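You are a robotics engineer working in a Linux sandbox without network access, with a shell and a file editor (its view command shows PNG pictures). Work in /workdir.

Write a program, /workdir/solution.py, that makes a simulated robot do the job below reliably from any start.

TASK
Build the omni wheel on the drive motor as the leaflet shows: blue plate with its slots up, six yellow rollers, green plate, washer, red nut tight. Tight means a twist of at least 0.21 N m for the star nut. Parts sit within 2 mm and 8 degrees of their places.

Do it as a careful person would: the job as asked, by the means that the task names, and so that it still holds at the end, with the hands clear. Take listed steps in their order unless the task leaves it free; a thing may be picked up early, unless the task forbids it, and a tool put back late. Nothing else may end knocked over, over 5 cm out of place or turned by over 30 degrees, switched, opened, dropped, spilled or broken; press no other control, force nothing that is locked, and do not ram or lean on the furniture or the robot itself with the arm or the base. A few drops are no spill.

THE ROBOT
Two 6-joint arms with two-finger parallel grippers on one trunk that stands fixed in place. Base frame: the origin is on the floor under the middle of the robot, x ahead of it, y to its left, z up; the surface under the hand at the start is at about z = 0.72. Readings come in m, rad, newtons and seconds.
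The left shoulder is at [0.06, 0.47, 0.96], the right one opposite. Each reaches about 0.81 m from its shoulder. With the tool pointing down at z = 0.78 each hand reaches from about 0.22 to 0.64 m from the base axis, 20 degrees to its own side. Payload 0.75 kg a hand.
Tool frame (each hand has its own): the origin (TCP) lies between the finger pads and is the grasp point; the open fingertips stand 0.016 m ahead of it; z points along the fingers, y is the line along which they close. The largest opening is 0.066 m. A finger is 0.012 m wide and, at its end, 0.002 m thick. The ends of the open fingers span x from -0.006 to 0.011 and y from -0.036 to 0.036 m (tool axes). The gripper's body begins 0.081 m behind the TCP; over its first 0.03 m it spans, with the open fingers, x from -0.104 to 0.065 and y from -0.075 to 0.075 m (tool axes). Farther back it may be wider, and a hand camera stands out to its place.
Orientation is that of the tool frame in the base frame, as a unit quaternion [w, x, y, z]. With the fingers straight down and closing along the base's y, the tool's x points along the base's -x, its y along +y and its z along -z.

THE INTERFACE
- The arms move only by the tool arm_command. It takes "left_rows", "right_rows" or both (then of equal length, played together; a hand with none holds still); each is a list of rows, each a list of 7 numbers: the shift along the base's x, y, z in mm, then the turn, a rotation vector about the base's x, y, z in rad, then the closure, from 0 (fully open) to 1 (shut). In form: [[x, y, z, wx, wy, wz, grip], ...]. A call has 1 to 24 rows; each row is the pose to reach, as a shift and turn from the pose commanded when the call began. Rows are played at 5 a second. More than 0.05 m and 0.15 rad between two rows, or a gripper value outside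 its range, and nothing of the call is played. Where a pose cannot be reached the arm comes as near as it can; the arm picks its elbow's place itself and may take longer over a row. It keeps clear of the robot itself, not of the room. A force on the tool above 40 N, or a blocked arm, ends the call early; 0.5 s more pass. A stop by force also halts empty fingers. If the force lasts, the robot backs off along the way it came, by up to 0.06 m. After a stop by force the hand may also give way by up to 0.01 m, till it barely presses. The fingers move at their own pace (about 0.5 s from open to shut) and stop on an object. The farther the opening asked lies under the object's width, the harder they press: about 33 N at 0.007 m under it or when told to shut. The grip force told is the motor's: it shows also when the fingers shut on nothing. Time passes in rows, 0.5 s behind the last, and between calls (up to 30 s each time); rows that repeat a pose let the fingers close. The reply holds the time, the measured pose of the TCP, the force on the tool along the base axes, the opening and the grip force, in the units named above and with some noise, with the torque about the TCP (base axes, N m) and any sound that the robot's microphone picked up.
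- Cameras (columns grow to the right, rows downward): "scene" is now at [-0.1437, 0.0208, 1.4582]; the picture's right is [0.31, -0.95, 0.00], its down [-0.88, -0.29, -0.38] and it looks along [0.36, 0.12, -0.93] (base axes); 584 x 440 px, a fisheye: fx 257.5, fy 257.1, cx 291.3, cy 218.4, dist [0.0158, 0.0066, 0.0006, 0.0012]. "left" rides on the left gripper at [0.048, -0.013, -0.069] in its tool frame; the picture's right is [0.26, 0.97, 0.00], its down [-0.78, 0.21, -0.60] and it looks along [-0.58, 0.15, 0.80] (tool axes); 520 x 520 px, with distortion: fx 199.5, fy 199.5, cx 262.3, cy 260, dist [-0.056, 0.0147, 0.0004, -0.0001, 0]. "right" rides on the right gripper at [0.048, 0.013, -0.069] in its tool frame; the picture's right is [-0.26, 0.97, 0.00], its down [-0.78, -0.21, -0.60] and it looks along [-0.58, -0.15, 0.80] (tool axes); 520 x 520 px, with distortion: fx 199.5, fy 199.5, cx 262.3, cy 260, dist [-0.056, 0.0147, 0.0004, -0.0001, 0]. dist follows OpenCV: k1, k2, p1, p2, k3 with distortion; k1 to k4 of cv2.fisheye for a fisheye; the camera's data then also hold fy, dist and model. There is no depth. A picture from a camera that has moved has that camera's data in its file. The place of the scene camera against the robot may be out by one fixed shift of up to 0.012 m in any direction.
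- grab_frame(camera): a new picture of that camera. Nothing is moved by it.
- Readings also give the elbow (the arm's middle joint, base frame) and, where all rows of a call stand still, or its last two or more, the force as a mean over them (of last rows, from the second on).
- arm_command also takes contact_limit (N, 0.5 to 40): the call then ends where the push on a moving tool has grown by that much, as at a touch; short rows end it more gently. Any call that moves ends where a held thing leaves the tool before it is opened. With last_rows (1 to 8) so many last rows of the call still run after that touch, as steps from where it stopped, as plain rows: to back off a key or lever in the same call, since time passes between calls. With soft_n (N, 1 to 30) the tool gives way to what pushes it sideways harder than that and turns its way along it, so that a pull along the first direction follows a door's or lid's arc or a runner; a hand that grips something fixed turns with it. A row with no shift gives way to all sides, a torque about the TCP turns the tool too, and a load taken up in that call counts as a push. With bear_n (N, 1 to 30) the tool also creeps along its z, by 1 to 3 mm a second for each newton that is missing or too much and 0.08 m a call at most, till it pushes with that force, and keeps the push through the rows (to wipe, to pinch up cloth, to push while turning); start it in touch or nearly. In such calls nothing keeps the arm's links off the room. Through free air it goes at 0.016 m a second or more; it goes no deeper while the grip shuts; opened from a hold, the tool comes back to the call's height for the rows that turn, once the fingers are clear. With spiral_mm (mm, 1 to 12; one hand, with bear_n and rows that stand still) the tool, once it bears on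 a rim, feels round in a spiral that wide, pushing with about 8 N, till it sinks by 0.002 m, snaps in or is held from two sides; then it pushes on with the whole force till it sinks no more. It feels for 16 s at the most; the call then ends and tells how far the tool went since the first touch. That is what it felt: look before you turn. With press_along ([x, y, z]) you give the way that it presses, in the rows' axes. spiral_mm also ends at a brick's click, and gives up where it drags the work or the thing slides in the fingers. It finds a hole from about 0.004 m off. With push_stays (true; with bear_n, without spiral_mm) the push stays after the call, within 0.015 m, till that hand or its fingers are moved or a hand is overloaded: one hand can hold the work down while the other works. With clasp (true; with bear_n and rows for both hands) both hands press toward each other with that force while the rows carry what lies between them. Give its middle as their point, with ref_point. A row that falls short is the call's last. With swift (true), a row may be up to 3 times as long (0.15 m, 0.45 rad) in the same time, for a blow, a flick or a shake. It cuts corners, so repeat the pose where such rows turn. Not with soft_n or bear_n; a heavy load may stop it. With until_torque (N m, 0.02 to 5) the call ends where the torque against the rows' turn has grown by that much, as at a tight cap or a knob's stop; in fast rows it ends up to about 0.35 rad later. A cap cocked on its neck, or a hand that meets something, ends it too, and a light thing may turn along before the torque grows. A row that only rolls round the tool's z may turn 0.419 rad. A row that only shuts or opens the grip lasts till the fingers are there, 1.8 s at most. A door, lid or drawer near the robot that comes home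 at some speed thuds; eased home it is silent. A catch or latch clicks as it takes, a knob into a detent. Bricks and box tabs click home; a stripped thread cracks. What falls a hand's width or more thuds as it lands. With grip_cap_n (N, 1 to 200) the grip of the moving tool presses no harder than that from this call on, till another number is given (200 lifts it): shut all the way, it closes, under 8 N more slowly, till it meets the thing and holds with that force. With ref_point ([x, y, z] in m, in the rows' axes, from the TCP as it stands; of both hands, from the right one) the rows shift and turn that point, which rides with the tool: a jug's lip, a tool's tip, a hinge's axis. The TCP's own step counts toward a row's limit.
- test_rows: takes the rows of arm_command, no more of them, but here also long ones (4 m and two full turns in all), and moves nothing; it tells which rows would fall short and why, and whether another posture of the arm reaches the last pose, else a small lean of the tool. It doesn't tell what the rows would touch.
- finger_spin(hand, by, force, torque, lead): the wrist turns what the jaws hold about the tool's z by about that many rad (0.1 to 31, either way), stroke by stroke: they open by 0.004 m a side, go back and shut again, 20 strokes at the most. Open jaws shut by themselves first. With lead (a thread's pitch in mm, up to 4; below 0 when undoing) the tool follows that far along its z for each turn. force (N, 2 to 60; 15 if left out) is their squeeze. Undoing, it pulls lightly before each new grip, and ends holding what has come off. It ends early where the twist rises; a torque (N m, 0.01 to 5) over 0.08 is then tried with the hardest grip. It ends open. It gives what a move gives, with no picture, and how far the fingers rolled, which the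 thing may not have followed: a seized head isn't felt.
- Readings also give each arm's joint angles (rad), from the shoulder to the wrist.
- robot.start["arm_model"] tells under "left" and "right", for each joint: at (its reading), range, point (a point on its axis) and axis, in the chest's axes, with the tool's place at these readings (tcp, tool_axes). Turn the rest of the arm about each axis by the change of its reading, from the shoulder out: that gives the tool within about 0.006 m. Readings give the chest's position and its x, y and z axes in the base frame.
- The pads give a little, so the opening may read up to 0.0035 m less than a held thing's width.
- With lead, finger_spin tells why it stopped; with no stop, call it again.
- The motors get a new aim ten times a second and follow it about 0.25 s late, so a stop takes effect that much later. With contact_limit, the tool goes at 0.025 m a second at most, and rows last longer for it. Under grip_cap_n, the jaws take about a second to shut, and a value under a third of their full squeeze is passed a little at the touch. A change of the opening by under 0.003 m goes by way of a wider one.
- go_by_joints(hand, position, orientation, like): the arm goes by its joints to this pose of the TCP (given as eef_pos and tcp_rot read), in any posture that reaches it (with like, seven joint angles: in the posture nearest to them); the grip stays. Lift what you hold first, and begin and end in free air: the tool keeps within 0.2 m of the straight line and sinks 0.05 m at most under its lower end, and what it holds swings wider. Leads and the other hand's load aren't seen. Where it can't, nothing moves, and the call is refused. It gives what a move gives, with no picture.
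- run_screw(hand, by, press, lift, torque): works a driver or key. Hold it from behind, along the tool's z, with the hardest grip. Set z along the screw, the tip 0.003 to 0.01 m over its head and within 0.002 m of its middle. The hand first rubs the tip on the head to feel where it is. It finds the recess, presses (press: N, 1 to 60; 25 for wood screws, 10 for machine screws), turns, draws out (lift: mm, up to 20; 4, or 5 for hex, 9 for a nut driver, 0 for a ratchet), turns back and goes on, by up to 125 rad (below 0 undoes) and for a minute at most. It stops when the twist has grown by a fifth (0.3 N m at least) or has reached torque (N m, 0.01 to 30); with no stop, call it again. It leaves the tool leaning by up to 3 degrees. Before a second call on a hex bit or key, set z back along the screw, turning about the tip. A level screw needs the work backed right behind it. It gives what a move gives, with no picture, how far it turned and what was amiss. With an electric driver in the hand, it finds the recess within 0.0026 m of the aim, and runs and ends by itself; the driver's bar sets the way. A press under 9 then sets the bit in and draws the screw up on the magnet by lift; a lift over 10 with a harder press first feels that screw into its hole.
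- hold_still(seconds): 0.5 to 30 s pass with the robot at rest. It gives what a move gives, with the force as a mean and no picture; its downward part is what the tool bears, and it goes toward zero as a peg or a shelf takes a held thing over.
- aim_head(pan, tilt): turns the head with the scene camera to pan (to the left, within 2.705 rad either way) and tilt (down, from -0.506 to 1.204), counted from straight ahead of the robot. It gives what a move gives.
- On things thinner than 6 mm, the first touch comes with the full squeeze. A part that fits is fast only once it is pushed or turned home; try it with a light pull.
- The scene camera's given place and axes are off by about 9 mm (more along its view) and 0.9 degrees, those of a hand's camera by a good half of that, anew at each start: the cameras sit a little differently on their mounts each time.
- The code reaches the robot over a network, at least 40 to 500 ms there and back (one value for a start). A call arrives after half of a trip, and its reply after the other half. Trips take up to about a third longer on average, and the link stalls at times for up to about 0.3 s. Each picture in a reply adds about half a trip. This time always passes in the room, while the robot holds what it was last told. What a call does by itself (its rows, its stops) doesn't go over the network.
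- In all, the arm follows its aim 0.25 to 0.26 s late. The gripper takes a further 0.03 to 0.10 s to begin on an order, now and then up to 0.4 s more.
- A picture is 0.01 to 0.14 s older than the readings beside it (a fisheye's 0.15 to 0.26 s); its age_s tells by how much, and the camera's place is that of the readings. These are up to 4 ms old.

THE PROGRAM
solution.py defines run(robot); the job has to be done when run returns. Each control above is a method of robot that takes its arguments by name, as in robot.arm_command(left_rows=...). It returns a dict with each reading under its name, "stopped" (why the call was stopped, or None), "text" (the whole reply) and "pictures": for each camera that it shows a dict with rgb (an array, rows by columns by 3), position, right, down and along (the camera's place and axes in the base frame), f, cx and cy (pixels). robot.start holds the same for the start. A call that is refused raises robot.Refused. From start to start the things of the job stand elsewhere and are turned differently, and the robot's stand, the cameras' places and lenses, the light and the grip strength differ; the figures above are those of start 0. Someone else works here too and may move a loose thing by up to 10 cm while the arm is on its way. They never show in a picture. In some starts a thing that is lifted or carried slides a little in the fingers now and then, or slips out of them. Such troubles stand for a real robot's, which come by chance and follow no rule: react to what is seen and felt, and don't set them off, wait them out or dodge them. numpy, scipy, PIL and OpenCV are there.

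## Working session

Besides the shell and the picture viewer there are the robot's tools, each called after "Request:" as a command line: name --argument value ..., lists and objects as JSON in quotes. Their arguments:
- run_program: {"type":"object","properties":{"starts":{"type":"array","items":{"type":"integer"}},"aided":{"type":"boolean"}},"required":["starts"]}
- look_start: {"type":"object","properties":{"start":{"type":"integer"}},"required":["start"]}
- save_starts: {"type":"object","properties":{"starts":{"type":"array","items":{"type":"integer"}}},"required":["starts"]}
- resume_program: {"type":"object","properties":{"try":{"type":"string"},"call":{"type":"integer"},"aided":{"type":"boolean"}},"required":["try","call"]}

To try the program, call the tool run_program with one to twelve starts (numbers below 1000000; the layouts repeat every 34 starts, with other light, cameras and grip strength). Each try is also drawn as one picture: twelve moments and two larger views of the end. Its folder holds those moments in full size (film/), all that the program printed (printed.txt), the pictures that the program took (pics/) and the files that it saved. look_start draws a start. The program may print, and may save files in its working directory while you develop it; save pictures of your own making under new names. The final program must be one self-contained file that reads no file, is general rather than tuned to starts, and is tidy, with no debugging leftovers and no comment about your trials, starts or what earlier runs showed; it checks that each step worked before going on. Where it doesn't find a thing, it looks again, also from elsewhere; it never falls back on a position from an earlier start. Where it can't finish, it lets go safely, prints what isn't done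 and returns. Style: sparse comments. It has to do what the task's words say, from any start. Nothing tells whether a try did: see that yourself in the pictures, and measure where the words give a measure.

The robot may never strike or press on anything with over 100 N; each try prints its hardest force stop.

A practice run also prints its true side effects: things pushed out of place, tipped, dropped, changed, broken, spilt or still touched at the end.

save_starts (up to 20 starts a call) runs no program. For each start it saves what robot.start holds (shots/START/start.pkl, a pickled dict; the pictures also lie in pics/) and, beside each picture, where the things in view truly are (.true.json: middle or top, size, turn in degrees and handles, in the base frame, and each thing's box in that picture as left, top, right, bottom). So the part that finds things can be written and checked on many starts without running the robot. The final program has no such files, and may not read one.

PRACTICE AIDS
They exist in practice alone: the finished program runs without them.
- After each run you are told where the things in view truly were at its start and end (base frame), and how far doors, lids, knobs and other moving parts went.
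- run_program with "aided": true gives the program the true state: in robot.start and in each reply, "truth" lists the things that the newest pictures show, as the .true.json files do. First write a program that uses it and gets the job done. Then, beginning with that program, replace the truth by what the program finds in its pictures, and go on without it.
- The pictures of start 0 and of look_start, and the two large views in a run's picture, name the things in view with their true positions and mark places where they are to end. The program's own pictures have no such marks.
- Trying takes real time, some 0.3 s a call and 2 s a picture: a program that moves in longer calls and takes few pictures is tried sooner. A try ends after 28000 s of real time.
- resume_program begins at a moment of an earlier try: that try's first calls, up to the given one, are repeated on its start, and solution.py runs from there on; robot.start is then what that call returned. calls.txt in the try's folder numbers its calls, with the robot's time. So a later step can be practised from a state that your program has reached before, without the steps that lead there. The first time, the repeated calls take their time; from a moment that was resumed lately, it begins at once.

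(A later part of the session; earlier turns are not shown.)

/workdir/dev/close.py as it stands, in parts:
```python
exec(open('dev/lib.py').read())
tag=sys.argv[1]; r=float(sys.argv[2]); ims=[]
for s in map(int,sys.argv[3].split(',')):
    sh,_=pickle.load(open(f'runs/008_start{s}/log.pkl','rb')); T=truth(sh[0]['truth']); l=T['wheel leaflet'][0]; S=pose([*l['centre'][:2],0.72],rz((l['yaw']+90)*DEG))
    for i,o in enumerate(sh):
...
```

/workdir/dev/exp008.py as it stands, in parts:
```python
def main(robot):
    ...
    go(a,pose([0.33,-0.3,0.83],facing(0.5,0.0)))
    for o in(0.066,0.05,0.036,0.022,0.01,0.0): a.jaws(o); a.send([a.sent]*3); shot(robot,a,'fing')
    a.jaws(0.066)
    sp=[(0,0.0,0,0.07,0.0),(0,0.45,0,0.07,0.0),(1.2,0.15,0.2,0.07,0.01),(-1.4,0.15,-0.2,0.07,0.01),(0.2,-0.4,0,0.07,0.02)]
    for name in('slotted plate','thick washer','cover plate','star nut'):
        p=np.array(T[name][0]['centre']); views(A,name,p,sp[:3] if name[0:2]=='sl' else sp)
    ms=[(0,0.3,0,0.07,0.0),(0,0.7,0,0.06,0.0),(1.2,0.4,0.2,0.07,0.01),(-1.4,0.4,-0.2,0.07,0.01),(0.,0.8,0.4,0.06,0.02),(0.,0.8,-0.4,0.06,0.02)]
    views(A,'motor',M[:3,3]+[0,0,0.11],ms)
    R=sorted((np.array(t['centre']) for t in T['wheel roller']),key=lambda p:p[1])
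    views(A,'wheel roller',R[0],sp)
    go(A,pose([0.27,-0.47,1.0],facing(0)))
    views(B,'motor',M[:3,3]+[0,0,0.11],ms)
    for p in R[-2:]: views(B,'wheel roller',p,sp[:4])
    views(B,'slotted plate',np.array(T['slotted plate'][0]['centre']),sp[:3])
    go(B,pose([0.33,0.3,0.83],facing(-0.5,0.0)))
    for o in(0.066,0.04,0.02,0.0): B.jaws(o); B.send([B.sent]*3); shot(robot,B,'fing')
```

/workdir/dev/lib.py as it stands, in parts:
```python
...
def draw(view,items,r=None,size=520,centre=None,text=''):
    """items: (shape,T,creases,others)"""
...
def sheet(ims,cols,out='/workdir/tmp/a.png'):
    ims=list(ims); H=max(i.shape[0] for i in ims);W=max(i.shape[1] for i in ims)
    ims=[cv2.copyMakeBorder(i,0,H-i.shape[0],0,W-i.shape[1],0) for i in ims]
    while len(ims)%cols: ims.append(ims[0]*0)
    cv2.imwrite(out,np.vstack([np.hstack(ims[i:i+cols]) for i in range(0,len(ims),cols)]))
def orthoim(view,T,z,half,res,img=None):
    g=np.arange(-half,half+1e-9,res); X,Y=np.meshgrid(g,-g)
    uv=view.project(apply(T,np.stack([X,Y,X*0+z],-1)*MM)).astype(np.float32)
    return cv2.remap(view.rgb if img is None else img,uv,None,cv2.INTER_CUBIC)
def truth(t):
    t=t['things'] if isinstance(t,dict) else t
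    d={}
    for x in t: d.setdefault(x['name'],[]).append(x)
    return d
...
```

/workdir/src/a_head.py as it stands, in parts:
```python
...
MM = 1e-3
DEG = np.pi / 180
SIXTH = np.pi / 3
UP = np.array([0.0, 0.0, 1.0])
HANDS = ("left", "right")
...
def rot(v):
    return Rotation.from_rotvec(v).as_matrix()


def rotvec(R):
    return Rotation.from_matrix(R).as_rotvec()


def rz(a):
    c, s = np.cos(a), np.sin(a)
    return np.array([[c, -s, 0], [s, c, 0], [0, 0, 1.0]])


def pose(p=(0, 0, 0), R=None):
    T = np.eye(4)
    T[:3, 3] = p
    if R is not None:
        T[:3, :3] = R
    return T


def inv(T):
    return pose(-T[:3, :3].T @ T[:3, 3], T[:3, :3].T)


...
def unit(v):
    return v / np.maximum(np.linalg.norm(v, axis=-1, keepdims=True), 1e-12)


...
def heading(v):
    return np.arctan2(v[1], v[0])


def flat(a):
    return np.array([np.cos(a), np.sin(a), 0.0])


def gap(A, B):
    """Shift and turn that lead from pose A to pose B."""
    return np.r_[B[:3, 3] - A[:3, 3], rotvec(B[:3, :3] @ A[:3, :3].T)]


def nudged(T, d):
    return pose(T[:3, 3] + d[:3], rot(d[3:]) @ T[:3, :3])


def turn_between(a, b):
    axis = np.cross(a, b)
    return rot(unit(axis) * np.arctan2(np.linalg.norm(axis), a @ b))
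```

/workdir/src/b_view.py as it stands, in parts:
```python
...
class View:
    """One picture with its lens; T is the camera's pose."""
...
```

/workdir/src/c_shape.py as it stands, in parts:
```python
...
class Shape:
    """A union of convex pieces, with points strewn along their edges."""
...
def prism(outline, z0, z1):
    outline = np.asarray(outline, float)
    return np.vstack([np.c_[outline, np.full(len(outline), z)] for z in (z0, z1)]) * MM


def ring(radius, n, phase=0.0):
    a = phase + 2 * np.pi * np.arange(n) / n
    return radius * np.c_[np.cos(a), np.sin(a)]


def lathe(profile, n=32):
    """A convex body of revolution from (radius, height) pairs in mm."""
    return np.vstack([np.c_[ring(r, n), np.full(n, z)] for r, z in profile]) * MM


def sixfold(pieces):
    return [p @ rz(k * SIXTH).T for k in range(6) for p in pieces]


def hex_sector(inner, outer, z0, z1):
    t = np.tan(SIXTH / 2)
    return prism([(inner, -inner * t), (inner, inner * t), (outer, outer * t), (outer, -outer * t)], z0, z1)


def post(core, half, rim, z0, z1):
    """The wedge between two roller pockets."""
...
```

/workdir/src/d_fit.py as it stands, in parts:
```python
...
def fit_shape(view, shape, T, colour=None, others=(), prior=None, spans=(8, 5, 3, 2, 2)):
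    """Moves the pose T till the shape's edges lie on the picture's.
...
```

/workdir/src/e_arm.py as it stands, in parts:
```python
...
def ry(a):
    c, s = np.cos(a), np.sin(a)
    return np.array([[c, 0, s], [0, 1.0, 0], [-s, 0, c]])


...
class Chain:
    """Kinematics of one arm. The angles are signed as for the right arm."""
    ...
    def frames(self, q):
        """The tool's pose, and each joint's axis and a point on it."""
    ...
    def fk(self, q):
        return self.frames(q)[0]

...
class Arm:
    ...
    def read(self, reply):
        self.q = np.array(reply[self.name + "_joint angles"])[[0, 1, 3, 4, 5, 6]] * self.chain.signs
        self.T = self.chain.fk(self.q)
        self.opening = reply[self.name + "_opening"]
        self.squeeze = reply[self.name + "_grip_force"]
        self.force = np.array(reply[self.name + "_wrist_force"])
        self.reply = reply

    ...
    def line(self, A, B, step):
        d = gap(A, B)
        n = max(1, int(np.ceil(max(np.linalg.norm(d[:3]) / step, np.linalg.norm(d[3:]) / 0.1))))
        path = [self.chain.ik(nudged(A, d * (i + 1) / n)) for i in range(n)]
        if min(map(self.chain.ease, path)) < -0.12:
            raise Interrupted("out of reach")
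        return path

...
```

```bash
cd /workdir; cat > dev/parts.py <<'E'
def mk_blue(core=22.56,half=11.9,rim=42.5,bore=6.6,h=8.85): return Shape(sixfold([hex_sector(bore,core,-h,0),post(core,half,rim,-h,0)]))
def mk_green(core=22.69,half=11.8,rim=42.5,h=3.5,hub=12.2,top=16): return Shape([prism(ring(core/np.cos(SIXTH/2),6,SIXTH/2),0,h),lathe([(hub,0),(hub,top)],24)]+sixfold([post(core,half,rim,0,h)]))
def mk_nut(r=14.8,a=1.5,z0=14.8,top=25.06,stem=9.8,ch=1.0):
    t=np.linspace(-0.5,0.5,11)*SIXTH; o=lambda d:np.vstack([(r-d+a*np.cos(6*t))[:,None]*np.c_[np.cos(t),np.sin(t)],[0,0]])
    return Shape(sixfold([np.vstack([prism(o(0),z0,top-ch),prism(o(ch),top,top)])])+[lathe([(stem,0),(stem,z0+1)],24)])
def mk_roller(mid=10.5,end=8.2,half=11.18):
    return Shape([lathe([(mid-(mid-end)*s*s,half*s) for s in np.linspace(-1,1,9)],32)@ry(np.pi/2).T])
E
cat > tmp/t.py <<'E'
exec(open('dev/lib.py').read()); exec(open('dev/parts.py').read())
from scipy.optimize import least_squares
np.set_printoptions(precision=1)
O=pickle.load(open('tmp/obs8.pkl','rb'))
SHP={'slotted plate':(mk_blue(),'blue'),'cover plate':(mk_green(),'green'),'star nut':(mk_nut(),'red'),'wheel roller':(mk_roller(),'yellow')}
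for s,obs in O.items():
    sh,am=pickle.load(open(f'runs/008_start{s}/log.pkl','rb')); V={}
    for o in obs:
        v=V.setdefault(o['i'],View(sh[o['i']]['pic'])); S,c=SHP[o['name']]
        o['f']=fit_shape(v,S,o['f'].T,c,spans=(3,2,2))
    O[s]=[dict(o,f=vars(o['f'])) for o in obs if o['f'].share>0.75]
pickle.dump(O,open('tmp/obs8b.pkl','wb'))
E
time python3 tmp/t.py
cat > tmp/t2.py <<'E'
exec(open('dev/lib.py').read())
from scipy.optimize import least_squares
np.set_printoptions(precision=1)
O=pickle.load(open('tmp/obs8b.pkl','rb'))
def torque(ch,q):
    T,ax,pt=ch.frames(q); m=[(0.8,(pt[1]+pt[2])/2,2),(0.6,(pt[2]+pt[3])/2,3),(0.9,T[:3,3]-0.12*T[:3,2],6)]
    return np.array([sum(ax[j]@np.cross(p-pt[j],-9.81*w*UP) for w,p,n in m if j<n) for j in range(6)])
for flex in (0,1,2):
  print('flex',flex)
  for s,obs in O.items():
    sh,am=pickle.load(open(f'runs/008_start{s}/log.pkl','rb')); ch={h:Chain(am[h],np.array([0,0,0.96])) for h in HANDS}
    keys=sorted({(o['name'],o['k']) for o in obs}); P0={(o['name'],o['k']):o['P'] for o in obs}
    for o in obs:
        o['tau']=torque(ch[o['cam']],o['q']); w,u=np.linalg.eigh(o['f']['info']); o['W']=(u/np.sqrt(1/np.maximum(w,1e-3)+0.1e-3**2)).T
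    N=24
    sig=np.r_[np.tile(np.r_[[0.03]*6,[0.006]*3,[0.01]*3,np.array([1e-6,.01,.01,.03,.03,.03])*(1 if flex else 1e-4),np.array([.003]*3+[.005]*3)*(1 if flex>1 else 1e-4)],2),np.tile([.0005,.0005,.0015,.003,.003,.3],len(keys))]
    def cam(x,o):
        a=x[N*HANDS.index(o['cam']):][:N]; c=ch[o['cam']]; B=pose(c.shoulder)@pose(a[18:21],rot(a[21:24]))@pose(-c.shoulder)
        return B@c.fk(o['q']+a[:6]+a[12:18]*o['tau'])@nudged(o['M'],a[6:12])
    def res(z,raw=False):
        x=z*sig; r=[];R=[]
        for o in obs:
            k=keys.index((o['name'],o['k'])); P=nudged(P0[keys[k]],x[2*N+6*k:][:6]); T=inv(cam(x,o))@P; F=o['f']['T']
            if o['name']=='wheel roller': e=np.r_[F[:3,3]-T[:3,3],rotvec(turn_between(T[:3,0],F[:3,0]*np.sign(F[:3,0]@T[:3,0])))]
            else: e=gap(T,F)
            r.append(o['W']@e); u=unit(F[:3,3]); R.append([np.linalg.norm(np.cross(u,e[:3]))/np.linalg.norm(F[:3,3])*1e3,u@e[:3]*1e3])
        return (np.array(r),np.array(R)) if raw else np.r_[np.concatenate(r),z]
    f=least_squares(res,np.zeros(len(sig)),loss='soft_l1',f_scale=2,max_nfev=12); x=f.x*sig; r,R=res(f.x,True)
    print(s,len(obs),'chi',np.median((r**2).sum(1)).round(1),'bearing mrad med/90',np.percentile(R[:,0],[50,90]),'cost',round(f.cost))
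    for h in(0,1): print('   ',x[N*h:N*h+6]*1e3,x[N*h+6:N*h+12]*1e3,x[N*h+12:N*h+18]*1e3 if flex else '',x[N*h+18:N*h+24]*1e3 if flex>1 else '')
    if flex: pickle.dump({i:cam(x,dict(cam=o['cam'],q=o['q'],tau=torque(ch[o['cam']],o['q']),M=inv(ch[o['cam']].fk(o['q']))@View(o['pic']).T)) for i,o in enumerate(sh) if i},open(f'tmp/cams{s}.pkl','wb'))
E
time python3 tmp/t2.py
```

```text
flex 0
5 54 chi 54.0 bearing mrad med/90 [ 4.3 12.4] cost 1014
    [-12.1   3.5   4.7  59.   -3.8  43.8] [-7.8  0.4 -2.9 -2.5 -3.7  5. ]  
    [ -2.9   0.1 -10.1   1.   25.2 -46.9] [ 2.  -3.6 -2.   1.4  3.2 -4.6]  
7 51 chi 50.5 bearing mrad med/90 [ 5.8 10.9] cost 1462
    [  5.2  -7.4   5.8 -28.5 -11.9 -70.7] [-4.4 -0.8  5.4 -0.5 -0.4 -7.6]  
    [  0.3   6.8 -12.2 -15.9  24.   52.5] [ 3.1  0.1 -6.8 -0.1  0.4  5.9]  
20 80 chi 45.6 bearing mrad med/90 [ 4.8 12.4] cost 1370
    [  7.7   3.7  -5.7  -5.7  20.3 -20.4] [-10.2   2.8  -1.5   1.5  -2.3  -2.3]  
    [-10.    9.7 -17.1   0.6  34.8  -7.7] [ 1.3 -4.4  1.2  1.   4.  -0.2]  
28 39 chi 170.4 bearing mrad med/90 [ 8.  21.9] cost 1495
    [10.1 15.1 -0.4 18.4  0.2  7.4] [-0.1  3.3  1.8 -1.9  0.9  0.4]  
    [-18.  -18.   -0.9  38.8  33.3  -0. ] [ 5.7 -2.7 -7.2 -0.5  1.3  0.6]  
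flex 1
5 54 chi 48.8 bearing mrad med/90 [4.  8.8] cost 989
    [-11.6   0.1   1.9  49.4  -4.5  35.5] [-6.3  1.9 -1.9 -2.7 -2.7  3.9] [0.  0.6 0.2 2.1 0.  0. ] 
    [ -1.3  -6.2  -6.3  -3.4  22.2 -40.7] [ 2.1 -3.3 -1.2  1.6  2.5 -4. ] [ 0.   0.3  0.2 -1.2  8.1  0. ] 
7 51 chi 48.5 bearing mrad med/90 [ 7.2 13.4] cost 1558
    [  5.5  12.5  -2.8 -36.5 -17.7 -70.1] [-2.7  0.6  2.1 -1.4 -0.8 -7.7] [  0.   -1.4   1.6   3.5 -10.1   0. ] 
    [ -2.5   5.1 -12.4  -8.7  25.   45.6] [ 2.  -0.5 -4.6  1.7  2.1  5.2] [-0.  -0.8  1.3 -2.1 12.8  0. ] 
20 80 chi 41.4 bearing mrad med/90 [ 4.5 10.3] cost 1292
    [  3.9  -1.2  -6.6   2.4  33.3 -27.3] [-10.7   2.5   0.4   2.7  -2.4  -3.1] [-0.   0.4 -1.9 12.3  2.3 -0. ] 
    [-10.3  11.6 -13.8   1.   38.9  -8. ] [ 1.2 -4.4  1.5  1.   2.8 -0.3] [ 0.  -0.1 -2.2 -0.9  8.3  0. ] 
28 39 chi 175.1 bearing mrad med/90 [ 7.3 26.2] cost 1596
    [13.   6.   0.6 14.7  2.4  4.7] [-0.4  2.4  0.8 -1.5  0.7  0.2] [ 0.   1.7 -0.9  0.5 -1.  -0. ] 
    [-14.9 -22.1  -6.4  32.5  21.3   6.6] [ 5.6 -2.2 -4.8 -0.3  1.8  1.3] [ 0.  -0.3  5.2 -0.6  7.5  0. ] 
flex 2
5 54 chi 51.1 bearing mrad med/90 [4.8 9.2] cost 1522
    [-12.1   0.2   2.4  46.9  -5.2  35.2] [-6.1  2.2 -1.8 -2.5 -2.7  3.8] [-0.   0.5  0.3  2.  -0.3 -0. ] [ 0.2  0.3  0.2  0.6 -0.4 -0.3]
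    [ -0.2  -6.   -5.3  -4.3  22.3 -39.4] [ 1.9 -3.1 -1.1  1.5  2.3 -3.9] [-0.   0.3  0.4 -1.1  7.4  0. ] [ 0.7 -0.2  0.3  0.5 -0.2 -0. ]
7 51 chi 200.1 bearing mrad med/90 [ 9.8 26.7] cost 2765
    [  2.2   3.7  -0.1 -14.5  -9.5  -9. ] [-2.3 -2.5  0.5  1.1 -0.9 -0.6] [ 0.   0.  -1.4  1.  -2.   0. ] [-0.1 -0.3 -0.2 -0.1  0.3  0.1]
    [-7.  -9.1 -1.9  2.9 11.1 12.7] [ 2.5 -1.3 -2.   0.6  0.6  1.7] [-0.  -0.1  2.6 -0.9  2.6 -0. ] [ 0.1 -0.3  0.5 -0.  -0.4 -0.2]
20 80 chi 29.1 bearing mrad med/90 [3.5 8.2] cost 947
    [  4.3  -0.2  -4.6  -1.3  23.1 -25.4] [-10.8   2.3  -0.6   1.4  -2.1  -2.8] [-0.   0.1 -0.6  9.9  3.   0. ] [ 0.6  1.   0.1  0.9 -0.   0.1]
    [-5.1  7.  -7.4  3.5 37.7 -5.9] [ 1.4 -4.5  1.5  1.2  1.   0. ] [-0.  -0.  -1.2  1.2  0.8 -0. ] [ 3.5 -0.2  0.1 -1.5 -2.4 -0.1]
28 39 chi 123.7 bearing mrad med/90 [ 7.1 25.5] cost 1547
    [12.2  5.5  1.  13.7  2.2  4.3] [-0.6  2.2  0.7 -1.3  0.4  0.2] [ 0.   1.8 -0.6  0.9 -0.9 -0. ] [ 0.4  0.1 -0.1  0.3 -0.1  0.3]
    [-12.2 -21.5  -7.8  31.   20.    8.1] [ 5.8 -2.2 -4.4 -0.2  1.8  1.4] [-0.   0.1  4.9 -0.8  7.2  0. ] [-0.  -1.2  0.9  0.2 -0.5 -0.3]
real	0m12.419s
user	0m12.097s
sys	0m0.740s

real	8m5.010s
user	8m11.131s
sys	0m0.430s
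```

```bash
cd /workdir; cat > tmp/t2.py <<'E'
exec(open('dev/lib.py').read())
np.set_printoptions(precision=1)
O=pickle.load(open('tmp/obs8b.pkl','rb'))
def torque(ch,q):
    T,ax,pt=ch.frames(q); m=[(0.8,(pt[1]+pt[2])/2,2),(0.6,(pt[2]+pt[3])/2,3),(0.9,T[:3,3]-0.12*T[:3,2],6)]
    return np.array([sum(ax[j]@np.cross(p-pt[j],-9.81*w*UP) for w,p,n in m if j<n) for j in range(6)])
def basis(ch,q,mode):
    B=[np.eye(6)*0.03]
    if 'f' in mode: B.append(np.diag(torque(ch,q)*[0,.01,.01,.03,.03,.03]))
    if 'g' in mode: B.append(np.diag(q-[0,0.2,1.3,0,1.3,0])*0.02)
    if 's' in mode: B+=[np.diag(np.sin(2*q))*0.01,np.diag(np.cos(2*q))*0.01]
    return np.hstack(B)
for mode in ('','f','g','fg','fgs','fl'):
  print('mode',mode)
  for s,obs in O.items():
    sh,am=pickle.load(open(f'runs/008_start{s}/log.pkl','rb')); ch={h:Chain(am[h],np.array([0,0,0.96])) for h in HANDS}
    keys=sorted({(o['name'],o['k']) for o in obs}); P0={(o['name'],o['k']):o['P'] for o in obs}
    for o in obs:
        o['B']=basis(ch[o['cam']],o['q'],mode); w,u=np.linalg.eigh(o['f']['info']); o['W']=(u/np.sqrt(1/np.maximum(w,1e-3)+0.1e-3**2)).T
    nb=obs[0]['B'].shape[1]; N=nb+12; sm=np.r_[[0.006]*3,[0.01]*3]; sb=np.r_[[0.003]*3,[0.005]*3]*(1 if 'l' in mode else 1e-4); sl=np.array([.0005,.0005,.0015,.003,.003,.3])
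    x=np.zeros(2*N+6*len(keys))
    def cam(o):
        a=x[N*HANDS.index(o['cam']):][:N]; c=ch[o['cam']]; F,ax,pt=c.frames(o['q']+o['B']@a[:nb]); b=a[nb+6:]*sb; F=pose(c.shoulder+b[:3],rot(b[3:]))@pose(-c.shoulder)@F
        return F@nudged(o['M'],a[nb:nb+6]*sm),F,ax,pt
    for it in range(25):
        H=np.eye(len(x)); g=-x.copy(); chi=[];R=[]
        for o in obs:
            k=keys.index((o['name'],o['k'])); P=nudged(P0[keys[k]],x[2*N+6*k:][:6]*sl); C,F,ax,pt=cam(o); T=inv(C)@P; Z=o['f']['T']
            if o['name']=='wheel roller': e=np.r_[Z[:3,3]-T[:3,3],rotvec(turn_between(T[:3,0],Z[:3,0]*np.sign(Z[:3,0]@T[:3,0])))]
            else: e=gap(T,Z)
            J=np.zeros((6,len(x))); i=N*HANDS.index(o['cam']); p=P[:3,3]
            J[:,i:i+nb]=-np.c_[np.cross(ax,p-pt),ax].T@o['B']; A=F[:3,:3].T; E=np.eye(3)
            J[:,i+nb:i+nb+6]=-np.r_[np.c_[A,0*A],np.c_[np.cross(A,p-C[:3,3]),A]].T*sm
            J[:,i+nb+6:i+N]=-np.r_[np.c_[E,0*A],np.c_[np.cross(E,p-pt[0]),E]].T*sb
            J[:,2*N+6*k:2*N+6*k+6]=np.diag(sl); J=o['W']@np.kron(np.eye(2),C[:3,:3].T)@J; r=o['W']@e; c=r@r; w=1/(1+c/(12 if it>5 else 3000/3**it))
            H+=w*J.T@J; g+=w*J.T@r; chi.append(c); u=unit(Z[:3,3]); R.append(np.linalg.norm(np.cross(u,e[:3]))/np.linalg.norm(Z[:3,3])*1e3)
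        x+=np.linalg.solve(H,g)
    print(s,len(obs),'chi',np.percentile(chi,[50,90]),'bearing mrad',np.percentile(R,[50,90]),'prior',round(x@x))
    if mode in('f','fg'):
      for h in(0,1): a=x[N*h:N*h+N]; print('    ',a[:6]*30,a[nb:nb+6]*sm*1e3,a[6:12]*[0,10,10,30,30,30],a[12:nb]*20)
    if mode=='fg': pickle.dump({i:cam(dict(cam=o['cam'],q=o['q'],B=basis(ch[o['cam']],o['q'],mode),M=inv(ch[o['cam']].fk(o['q']))@View(o['pic']).T))[0] for i,o in enumerate(sh) if i},open(f'tmp/cams{s}.pkl','wb'))
E
export OMP_NUM_THREADS=1 OPENBLAS_NUM_THREADS=1; time python3 tmp/t2.py
```

```text
mode 
5 54 chi [ 8.1 21.9] bearing mrad [1.4 2.4] prior 83
7 51 chi [11.2 41.8] bearing mrad [2.2 8.3] prior 84
20 80 chi [13.6 51.9] bearing mrad [1.9 9.3] prior 169
28 39 chi [ 7.9 27.8] bearing mrad [1.2 4. ] prior 98
mode f
5 54 chi [ 5.5 21.9] bearing mrad [1.4 2.6] prior 71
     [-14.9   8.1 -12.   62.1  16.3  26.5] [-7.4  0.6 -1.2 -0.9 -8.7  2.1] [  0.   -0.3   2.8 -11.6 -33.3   0. ] []
     [ -2.8   9.3 -10.7   0.6  26.5 -46.8] [ 2.6 -3.1 -3.   3.3  0.6 -5.9] [ 0.  -1.3  0.4 -4.1 -0.3 -0. ] []
7 51 chi [ 9.9 41.7] bearing mrad [1.8 8.1] prior 73
     [  5.5 -10.6  -0.7 -28.  -12.3 -56.6] [ -2.1  -2.5   5.3  -9.6 -12.5  -7.2] [ 0.   0.5  1.9  9.6 22.2 -0. ] []
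     [-3.4 13.3 -8.6 -7.9 22.8 46.2] [ 3.9  0.1 -6.3  1.  -3.   6. ] [ 0.  -1.  -0.9  7.   1.2 -0. ] []
20 80 chi [13.6 39.9] bearing mrad [1.9 6.9] prior 119
     [  1.1 -17.7   6.3   7.1  41.5 -25.5] [-11.6   3.7   0.6   9.5  -1.2  -4.4] [ 0.   2.8 -7.2  8.9 -1.   0. ] []
     [-10.1   8.8  -5.4   3.3  36.4  -5.7] [ 2.2 -4.9  2.7 -2.  -4.6  0.8] [ 0.  -0.4 -2.1 -1.9  4.6 -0. ] []
28 39 chi [ 4.8 24. ] bearing mrad [0.9 4.5] prior 90
     [ 7.8 14.9  2.8 30.8 38.2  5.6] [-4.2  2.8  3.   5.1 16.9  0.7] [  0.    1.7 -10.  -12.2 -34.1  -0. ] []
     [-27.5  -0.1  -8.8  70.1  27.4 -30.7] [  8.4  -4.4 -11.8   4.7  -6.2  -1.6] [  0.    0.1  -0.4  -4.4 -10.7  -0. ] []
mode g
5 54 chi [ 4.2 17. ] bearing mrad [1.1 1.9] prior 66
7 51 chi [ 7.1 29. ] bearing mrad [1.5 7.7] prior 86
20 80 chi [ 9.4 27.6] bearing mrad [1.7 4.6] prior 122
28 39 chi [ 4.9 22.9] bearing mrad [0.7 3.7] prior 90
mode fg
5 54 chi [ 3.8 14.6] bearing mrad [1.  1.8] prior 68
     [-12.3  16.8 -23.5  61.5  27.4  26. ] [-7.5  0.4 -0.2 -2.3 -7.2  3.5] [ 0.  -3.7  3.7  0.4 -7.2  0. ] [ 2.1 30.1 12.  -4.  11.9  5.6]
     [ -1.6   9.1 -19.5   0.8  29.5 -46.4] [ 2.5 -3.1 -3.8  3.3  1.9 -6.6] [ 0.  -0.7  1.5 -3.  -9.3 -0. ] [-2.3 -0.3  1.6 -2.5 -3.5  1.7]
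7 51 chi [ 8.3 28.4] bearing mrad [1.5 7.8] prior 87
     [ 13.2  16.1 -16.5 -30.8   2.3 -52.9] [ -1.4  -2.1   1.7  -9.  -14.7  -7.1] [  0.   -1.1   0.7 -13.9   5.2   0. ] [ 6.1  4.8  4.7 -1.6  9.2 -1.3]
     [ -1.   20.6 -26.   -6.   25.2  45.3] [ 4.4 -0.2 -7.7  0.1 -5.8  6.4] [  0.   -1.8   2.8   8.1 -10.1  -0. ] [-4.8  8.7  7.5  1.8  3.2 -0.1]
20 80 chi [ 8.9 28. ] bearing mrad [1.7 4.4] prior 125
     [ 17.6  -3.8 -39.8  -0.2  66.8 -21.4] [-10.    4.5  -3.3  12.   -6.6  -2.5] [  0.    1.7  -1.1   4.8 -17.1  -0. ] [13.7 25.4 26.5  1.1 17.   6.6]
     [-10.    6.4 -27.9   3.9  41.9  -6.3] [ 2.4 -4.8  2.7 -1.8 -5.7  1.8] [ 0.  -0.3  3.4  6.5  3.1 -0. ] [-1.1  8.7 11.9  1.4  6.6  1.3]
28 39 chi [ 4.7 20.7] bearing mrad [0.8 3.3] prior 89
     [-17.8  14.1 -14.8  50.9  42.2  -8.6] [-3.6  2.8  0.7 10.1  8.5 -0.9] [  0.    3.9  -5.  -16.3 -25.7  -0. ] [-18.5 -21.4  10.1   8.2  19.1  -4.6]
     [-29.9   0.8   1.9  70.   24.9 -31.2] [  8.4  -4.4 -10.3   4.6  -5.8  -1.7] [ 0.  -1.3 -2.  -8.8 -3.2 -0. ] [ 3.   7.7 -4.3 -4.1 -3.5  1.2]
mode fgs
5 54 chi [ 3.  14.6] bearing mrad [0.8 1.7] prior 64
7 51 chi [ 5.9 18.6] bearing mrad [1.2 7.8] prior 75
20 80 chi [ 7.9 27.1] bearing mrad [1.2 4.6] prior 103
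28 39 chi [ 4.  19.5] bearing mrad [0.8 3.1] prior 85
mode fl
5 54 chi [ 3.8 19. ] bearing mrad [0.9 2.1] prior 38
7 51 chi [ 5.9 22.8] bearing mrad [1.2 7.8] prior 44
20 80 chi [ 8.5 26. ] bearing mrad [1.2 3.1] prior 41
28 39 chi [ 4.2 19.9] bearing mrad [0.8 4.1] prior 43
real	0m51.199s
user	0m49.975s
sys	0m0.579s
```

```bash
cd /workdir; export OMP_NUM_THREADS=1 OPENBLAS_NUM_THREADS=1; sed -i "s/^for mode in .*/for mode in ('l','fl'):/; s/if mode in('f','fg'):/if 1:/; s/a\[6:12\]\*\[0,10,10,30,30,30\],a\[12:nb\]\*20)/a[6:12]*[0,10,10,30,30,30] if 'f' in mode else '',a[nb+6:]*sb*1e3)/; s/if mode=='fg'/if mode=='fl'/" tmp/t2.py; python3 tmp/t2.py; python3 - <<'E'
import pickle,numpy as np
np.set_printoptions(precision=4,suppress=True)
for s in (5,7,20,28):
    sh,am=pickle.load(open(f'/workdir/runs/008_start{s}/log.pkl','rb'))
    print(s,np.array(am['right']['point'])[1],np.array(am['left']['point'])[1],sh[1]['read']['chest position'])
E
```

```text
mode l
5 54 chi [ 4.3 18.7] bearing mrad [0.8 2.1] prior 35
     [-15.9  -7.    7.2  60.8   8.9  23.6] [-7.2  0.6 -2.1 -2.3 -4.8  4.4]  [ 2.2 -3.1  1.1 10.4 -0.3 -0.4]
     [  1.4 -11.5  -0.8   1.1  27.  -44.5] [ 2.5 -3.  -2.8  3.9  1.1 -8. ]  [ 5.3 -1.4 -0.4  1.   8.8  0. ]
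7 51 chi [ 7.9 30.9] bearing mrad [1.5 8. ] prior 34
     [ 14.7  -2.9 -14.8 -31.8  -2.9 -54.2] [-2.1 -2.1  3.8 -9.4 -9.2 -8. ]  [-6.1 -0.8 -1.4  6.   4.2  0.4]
     [ 3.2 -6.2  1.9 -6.3 21.  43.8] [ 3.4 -0.1 -5.7  0.3 -3.   7. ]  [ 5.  -1.8 -0.8  1.5  3.2  0.1]
20 80 chi [ 8.8 29.9] bearing mrad [1.4 3.7] prior 34
     [ -2.3  -0.4  -2.3   6.8  30.7 -29.3] [-11.4   3.7   0.8  11.2  -2.5  -4.8]  [ 4.6  0.9  2.  -1.2  2.3 -0.1]
     [-1.  -4.  -2.6  3.9 36.7 -7. ] [ 2.3 -4.8  3.  -2.  -6.1  3.2]  [ 6.1 -0.8  1.1 -6.9  0.  -0. ]
28 39 chi [ 5.7 20.9] bearing mrad [1.  3.2] prior 44
     [ -9.8  -3.1   3.   58.5  27.6 -20.8] [-4.8  1.7 10.2  8.5 13.3 -2.2]  [ 3.  -0.4  0.6  1.6 -2.  -0.3]
     [-18.8  -1.4  -7.4  69.9  23.2 -31.9] [ 8.1 -4.2 -9.7  5.4 -4.6 -0. ]  [ 3.6 -5.7  0.8  8.6  5.4 -0.5]
mode fl
5 54 chi [ 3.8 19. ] bearing mrad [0.9 2.1] prior 38
     [-15.3   4.   -2.2  62.7  14.8  22.6] [-6.8  0.7 -4.8 -0.8 -7.5  4.4] [  0.   -0.6   0.9 -13.9 -28.2  -0. ] [ 2.1 -3.8  1.1 12.2  1.2 -0.4]
     [  1.    6.4  -7.1   0.9  27.1 -45.4] [ 2.7 -3.  -3.   3.7 -0.  -7.5] [ 0.  -0.9  0.3 -1.4 -1.3 -0. ] [ 4.5 -1.4  1.4  2.8  5.1  0. ]
7 51 chi [ 5.9 22.8] bearing mrad [1.2 7.8] prior 44
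     [ 16.6  27.1 -30.5 -34.6   2.9 -52.2] [-1.8 -1.9  1.2 -9.8 -9.4 -7.4] [  0.   -1.7  -0.5 -13.6 -24.2  -0. ] [-8.  -0.9  0.1  9.   2.3  0.5]
     [ 4.  22.2 -8.8 -6.4 20.1 46.4] [ 4.4 -0.2 -6.7 -0.2 -5.1  5. ] [ 0.  -1.5  0.2 11.1 -3.5  0. ] [ 4.  -2.9  1.8  3.8 -1.   0.1]
20 80 chi [ 8.5 26. ] bearing mrad [1.2 3.1] prior 41
     [ -1.6  -5.6   2.3   6.1  37.8 -28.8] [-11.1   3.9  -1.1  11.   -2.   -2.8] [ 0.   0.3 -3.7  2.1 -8.4  0. ] [ 4.5  0.2  1.3  5.3  6.3 -0. ]
     [ -1.4  -5.7  -0.    3.9  39.8 -11. ] [ 2.6 -4.6  1.2 -2.  -6.9  7.1] [ 0.   0.4 -1.8 -4.4 -7.  -0. ] [ 6.  -0.5 -0.2 -8.5 -0.  -0. ]
28 39 chi [ 4.2 19.9] bearing mrad [0.8 4.1] prior 43
     [ -5.3  17.2   0.6  48.8  34.3 -10.7] [-3.3  2.2  5.   6.3  6.7 -1.1] [  0.   -0.4  -3.8 -12.1 -17.1  -0. ] [ 3.  -1.   0.2  1.1 -2.  -0.1]
     [-18.6   2.   -8.5  70.   28.1 -31.3] [  8.6  -4.2 -11.5   5.6  -7.3  -0.6] [ 0.   0.2 -1.9 -7.1 -8.1  0. ] [ 3.3 -6.1 -0.5  8.7  4.8 -0.5]
5 [ 0.06 -0.47  0.  ] [0.06 0.47 0.  ] [0.0001, -0.0, 0.96]
7 [ 0.06 -0.47  0.  ] [0.06 0.47 0.  ] [-0.0, -0.0002, 0.9601]
20 [ 0.06 -0.47  0.  ] [0.06 0.47 0.  ] [-0.0, -0.0001, 0.96]
28 [ 0.06 -0.47  0.  ] [0.06 0.47 0.  ] [-0.0001, 0.0001, 0.9601]
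```

```bash
cd /workdir; export OMP_NUM_THREADS=1 OPENBLAS_NUM_THREADS=1; cat >> dev/lib.py <<'E'
def run8(s):
    sh,_=pickle.load(open(f'/workdir/runs/008_start{s}/log.pkl','rb')); C=pickle.load(open(f'/workdir/tmp/cams{s}.pkl','rb')); T=truth(sh[0]['truth'])
    l=T['wheel leaflet'][0]; S=pose([*l['centre'][:2],0.72],rz((l['yaw']+90)*DEG)); V=[]
    for i,o in enumerate(sh):
        v=View(o['pic']); v.read=v.T; v.T=C.get(i,v.T); v.tag=o['tag']; v.o=o; v.i=i; V.append(v)
    return V,T,S
def grid(im,half,res,step=10):
    im=np.clip(im,0,255).astype(np.uint8)[:,:,::-1].copy(); n=im.shape[0]
    for k in np.arange(-half//step*step,half+1,step):
        p=int(round((k+half)/res)); c=(0,255,255) if k else (0,0,255)
        cv2.line(im,(p,0),(p,6),c); cv2.line(im,(0,p),(6,p),c); cv2.line(im,(p,n-7),(p,n),c); cv2.line(im,(n-7,p),(n,p),c)
    return im
E
cat > tmp/t.py <<'E'
exec(open('dev/lib.py').read())
ims=[]
for s in (5,7,20,28):
    V,T,S=run8(s); M=S@pose([-0.085,-0.287,0]); vs=[v for v in V if v.tag=='motor']; print(s,len(vs),M[:3,3])
    for v in vs[:2]+vs[-2:]: ims.append(grid(orthoim(v,inv(v.T)@M,8,80,0.45),80,0.45))
sheet(ims,4)
E
python3 tmp/t.py
```

```text
5 12 [0.511  0.0196 0.72  ]
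7 12 [ 0.456 -0.032  0.72 ]
20 12 [0.4781 0.0258 0.72  ]
28 12 [ 0.456 -0.032  0.72 ]
```

View /workdir/tmp/a.png

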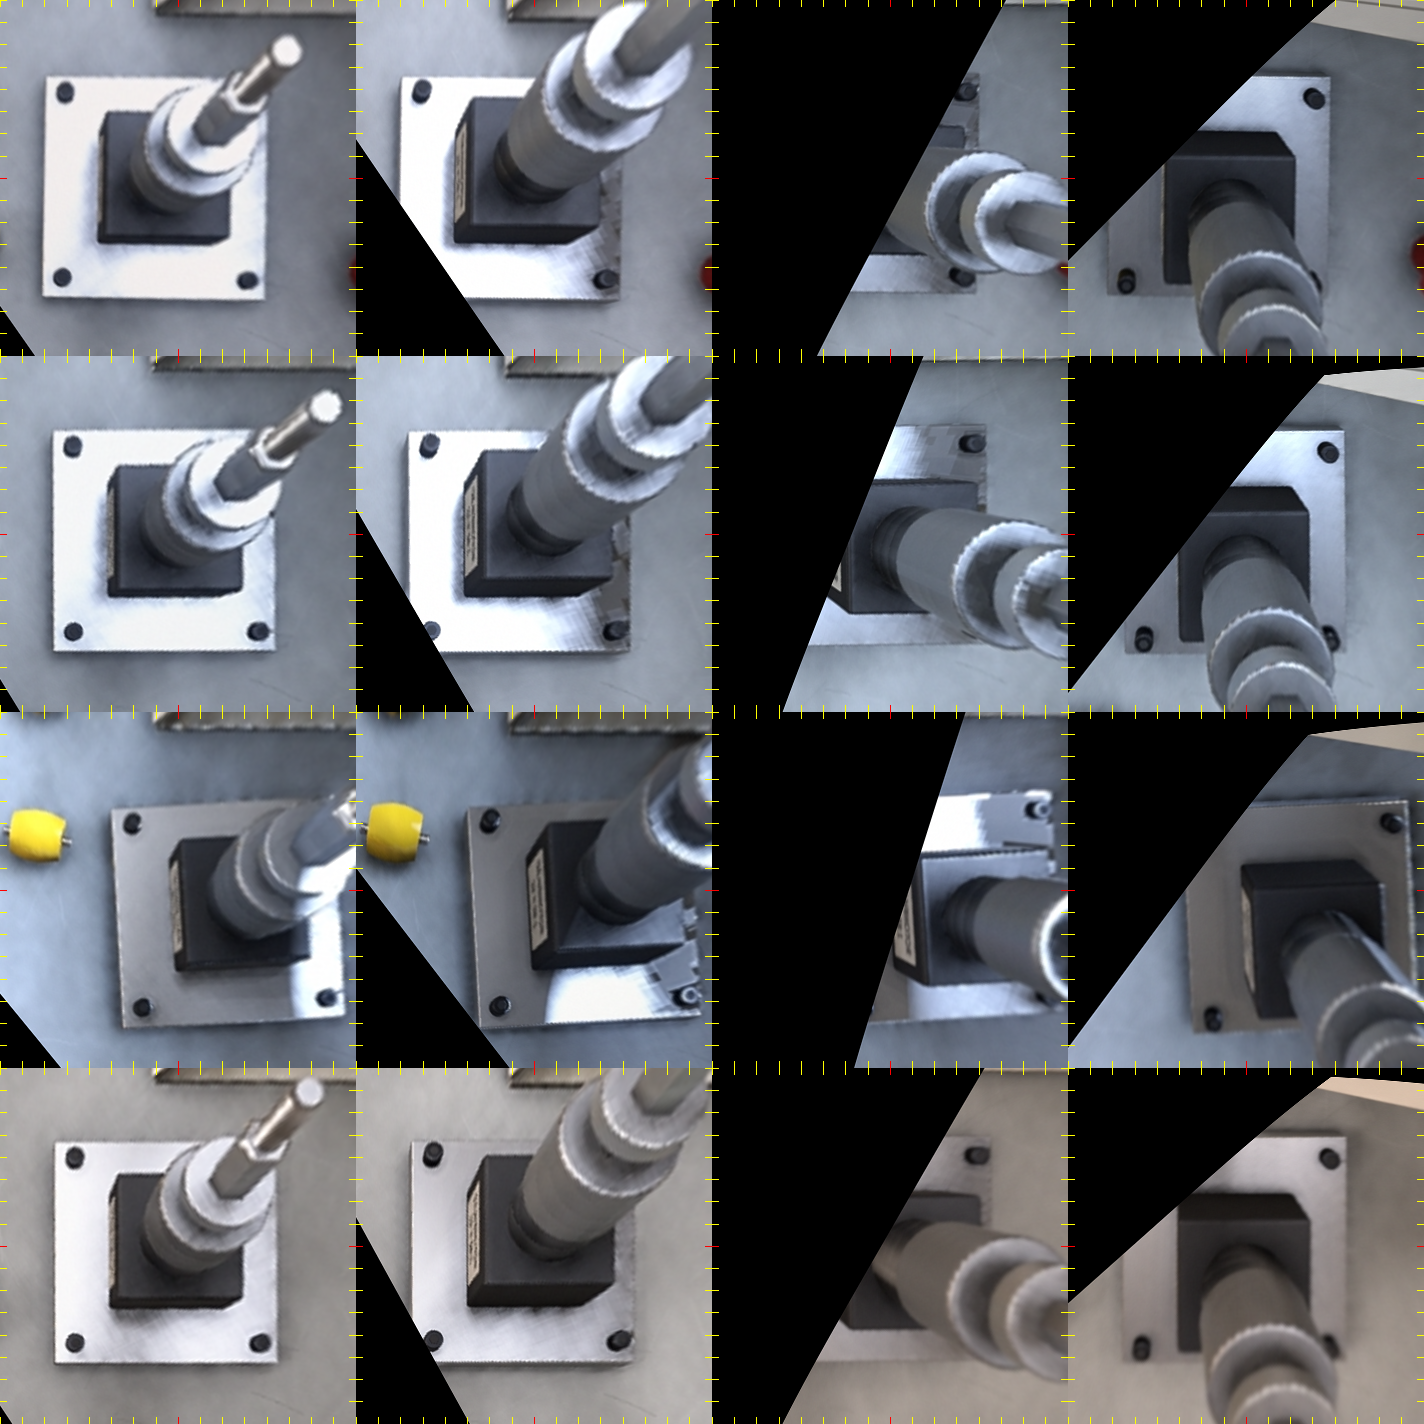

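```bash
cd /workdir; export OMP_NUM_THREADS=1 OPENBLAS_NUM_THREADS=1; cat > tmp/t.py <<'E'
exec(open('dev/lib.py').read())
ims=[]
for s,c in ((5,(-10,-3.9)),(28,(-5.3,-2.6))):
    V,T,S=run8(s); M=S@pose([-0.085+c[0]*MM,-0.287+c[1]*MM,0]); vs=[v for v in V if v.tag=='motor']
    for v in vs[1:2]+vs[4:6]+vs[7:8]:
        a=heading(M[:3,3]-v.T[:3,3]); F=pose(M[:3,3]+[0,0,0.085],np.c_[flat(a-np.pi/2),UP,-flat(a)])
        ims.append(grid(orthoim(v,inv(v.T)@F,0,50,0.15),50,0.15,5)[:,133:-133]); d=v.T[:3,3]-M[:3,3]; print(s,v.i,np.hypot(*d[:2]),d[2])
sheet(ims,4)
E
python3 tmp/t.py
```

```text
5 21 0.11461689804815367 0.17920723645027647
5 24 0.11375754187634685 0.17327974221326414
5 25 0.10815426281839645 0.17601200950222773
5 31 0.1132476413150224 0.18250688141668048
28 22 0.1313265745080209 0.18316774447925965
28 25 0.12609567903490576 0.18359561465718555
28 26 0.12464796994533008 0.16982216414059148
28 33 0.11250429732958261 0.16881386795424158
```

View /workdir/tmp/a.png

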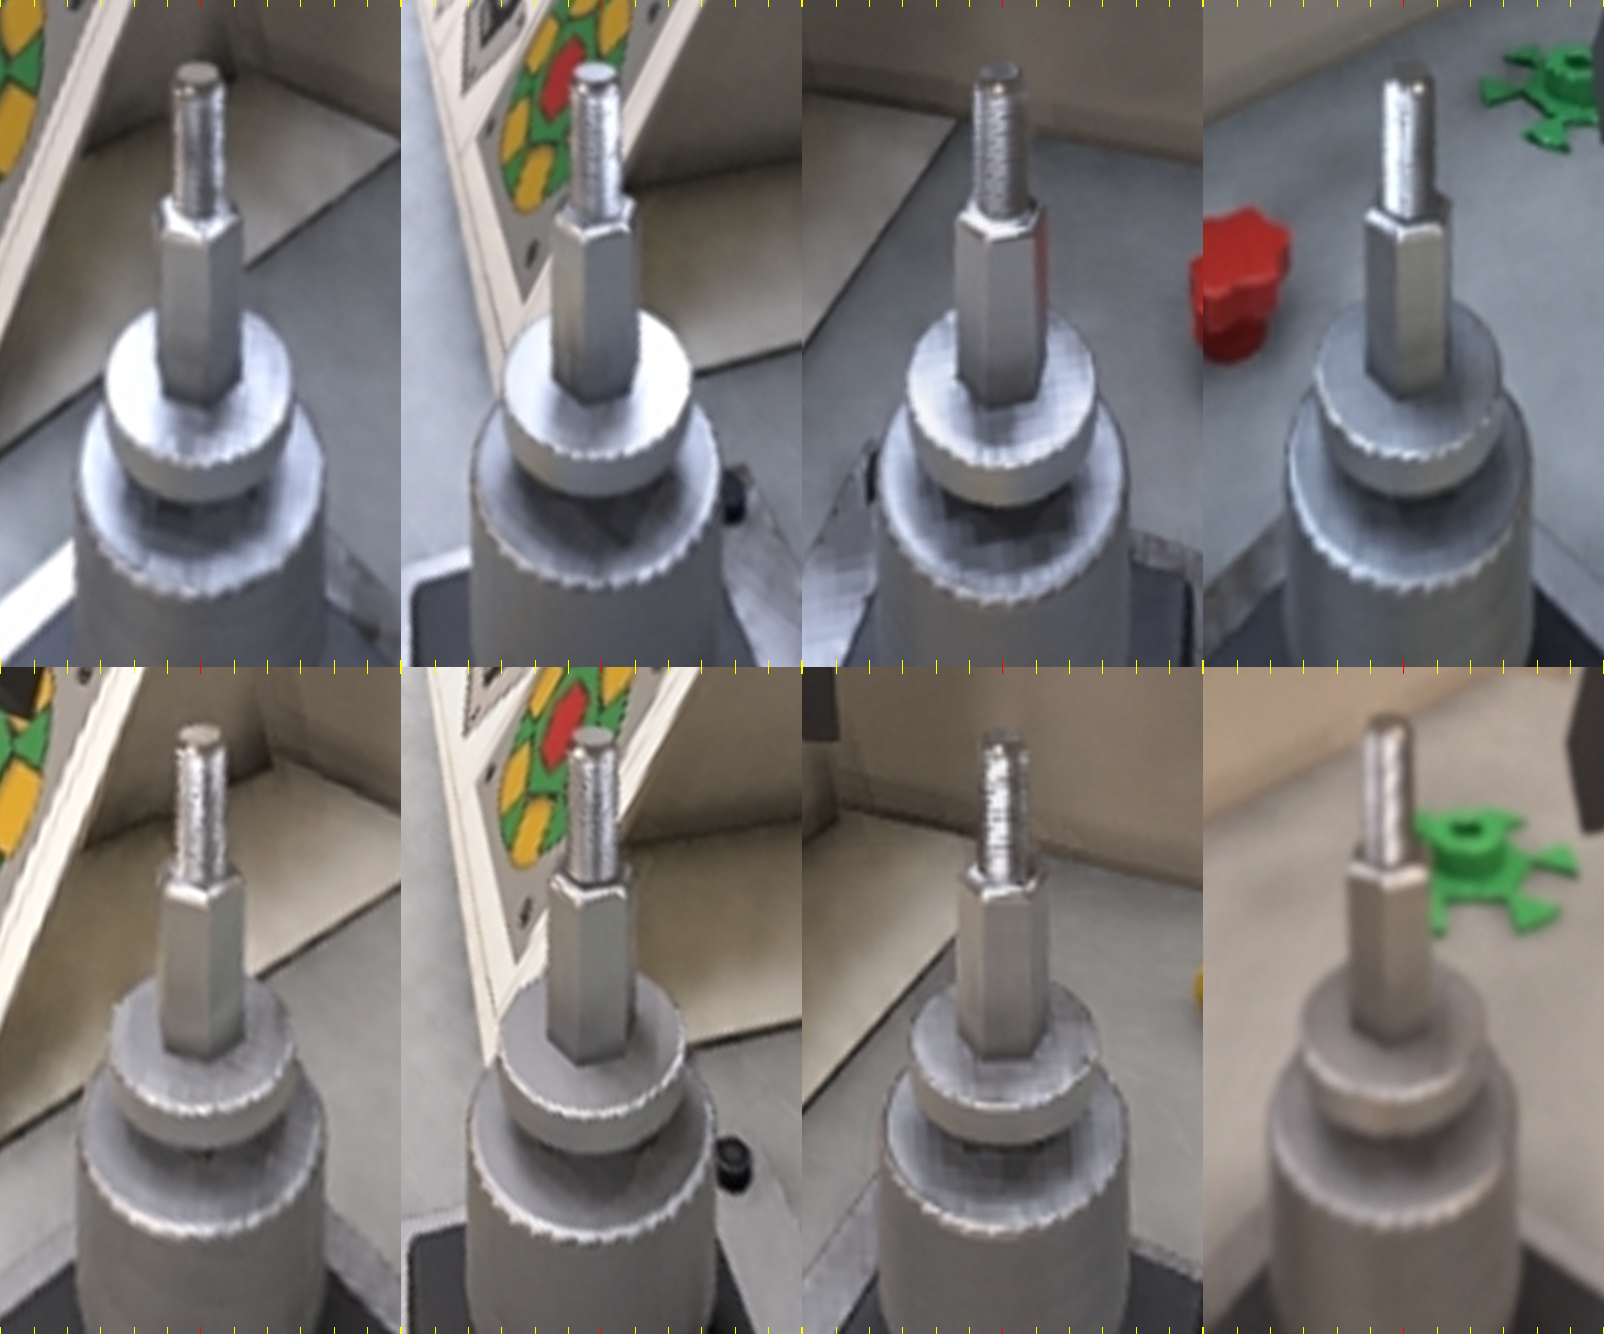

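```bash
cd /workdir; export OMP_NUM_THREADS=1 OPENBLAS_NUM_THREADS=1; cat >> dev/parts.py <<'E'
def square(h): return ring(h*2**0.5,4,np.pi/4)
def mk_motor(base=50,bh=6,bolt=41.5,br=3.8,bz=11,bx=27,by=27,top=26,cr=18.5,cz=64.5,kr=14,k0=72,k1=78,ap=6,hz=103,tr=4,tip=124.3,ph=0.0,rr=16,rz_=38):
    hx=lambda a:ring(a/np.cos(SIXTH/2),6,ph*DEG*4)
    return Shape([prism(square(base),0,bh),prism(square(1)*[bx,by],bh,top),lathe([(rr,top),(rr,rz_)]),lathe([(cr,rz_),(cr,cz)]),lathe([(kr,k0),(kr,k1)]),np.vstack([prism(hx(ap),cz,hz-1),prism(hx(ap-1),hz,hz)]),lathe([(tr,hz),(tr,tip-1),(tr-1,tip)],16)]+[prism(ring(br,12)+c,bh,bz) for c in square(bolt)],spacing=1.2*MM)
E
cat > tmp/t.py <<'E'
exec(open('dev/lib.py').read()); exec(open('dev/parts.py').read())
S0=mk_motor(); ims=[]
for s,c in ((5,(-10,-3.9,0)),(28,(-5.3,-2.6,0))):
    V,T,S=run8(s); M=S@pose([-0.085+c[0]*MM,-0.287+c[1]*MM,0]); vs=[v for v in V if v.tag=='motor']
    for v in vs[0:3]: ims.append(draw(v,[(S0,inv(v.T)@M,True)],size=530))
sheet(ims,3)
E
python3 tmp/t.py
```

```text
(no output)
```

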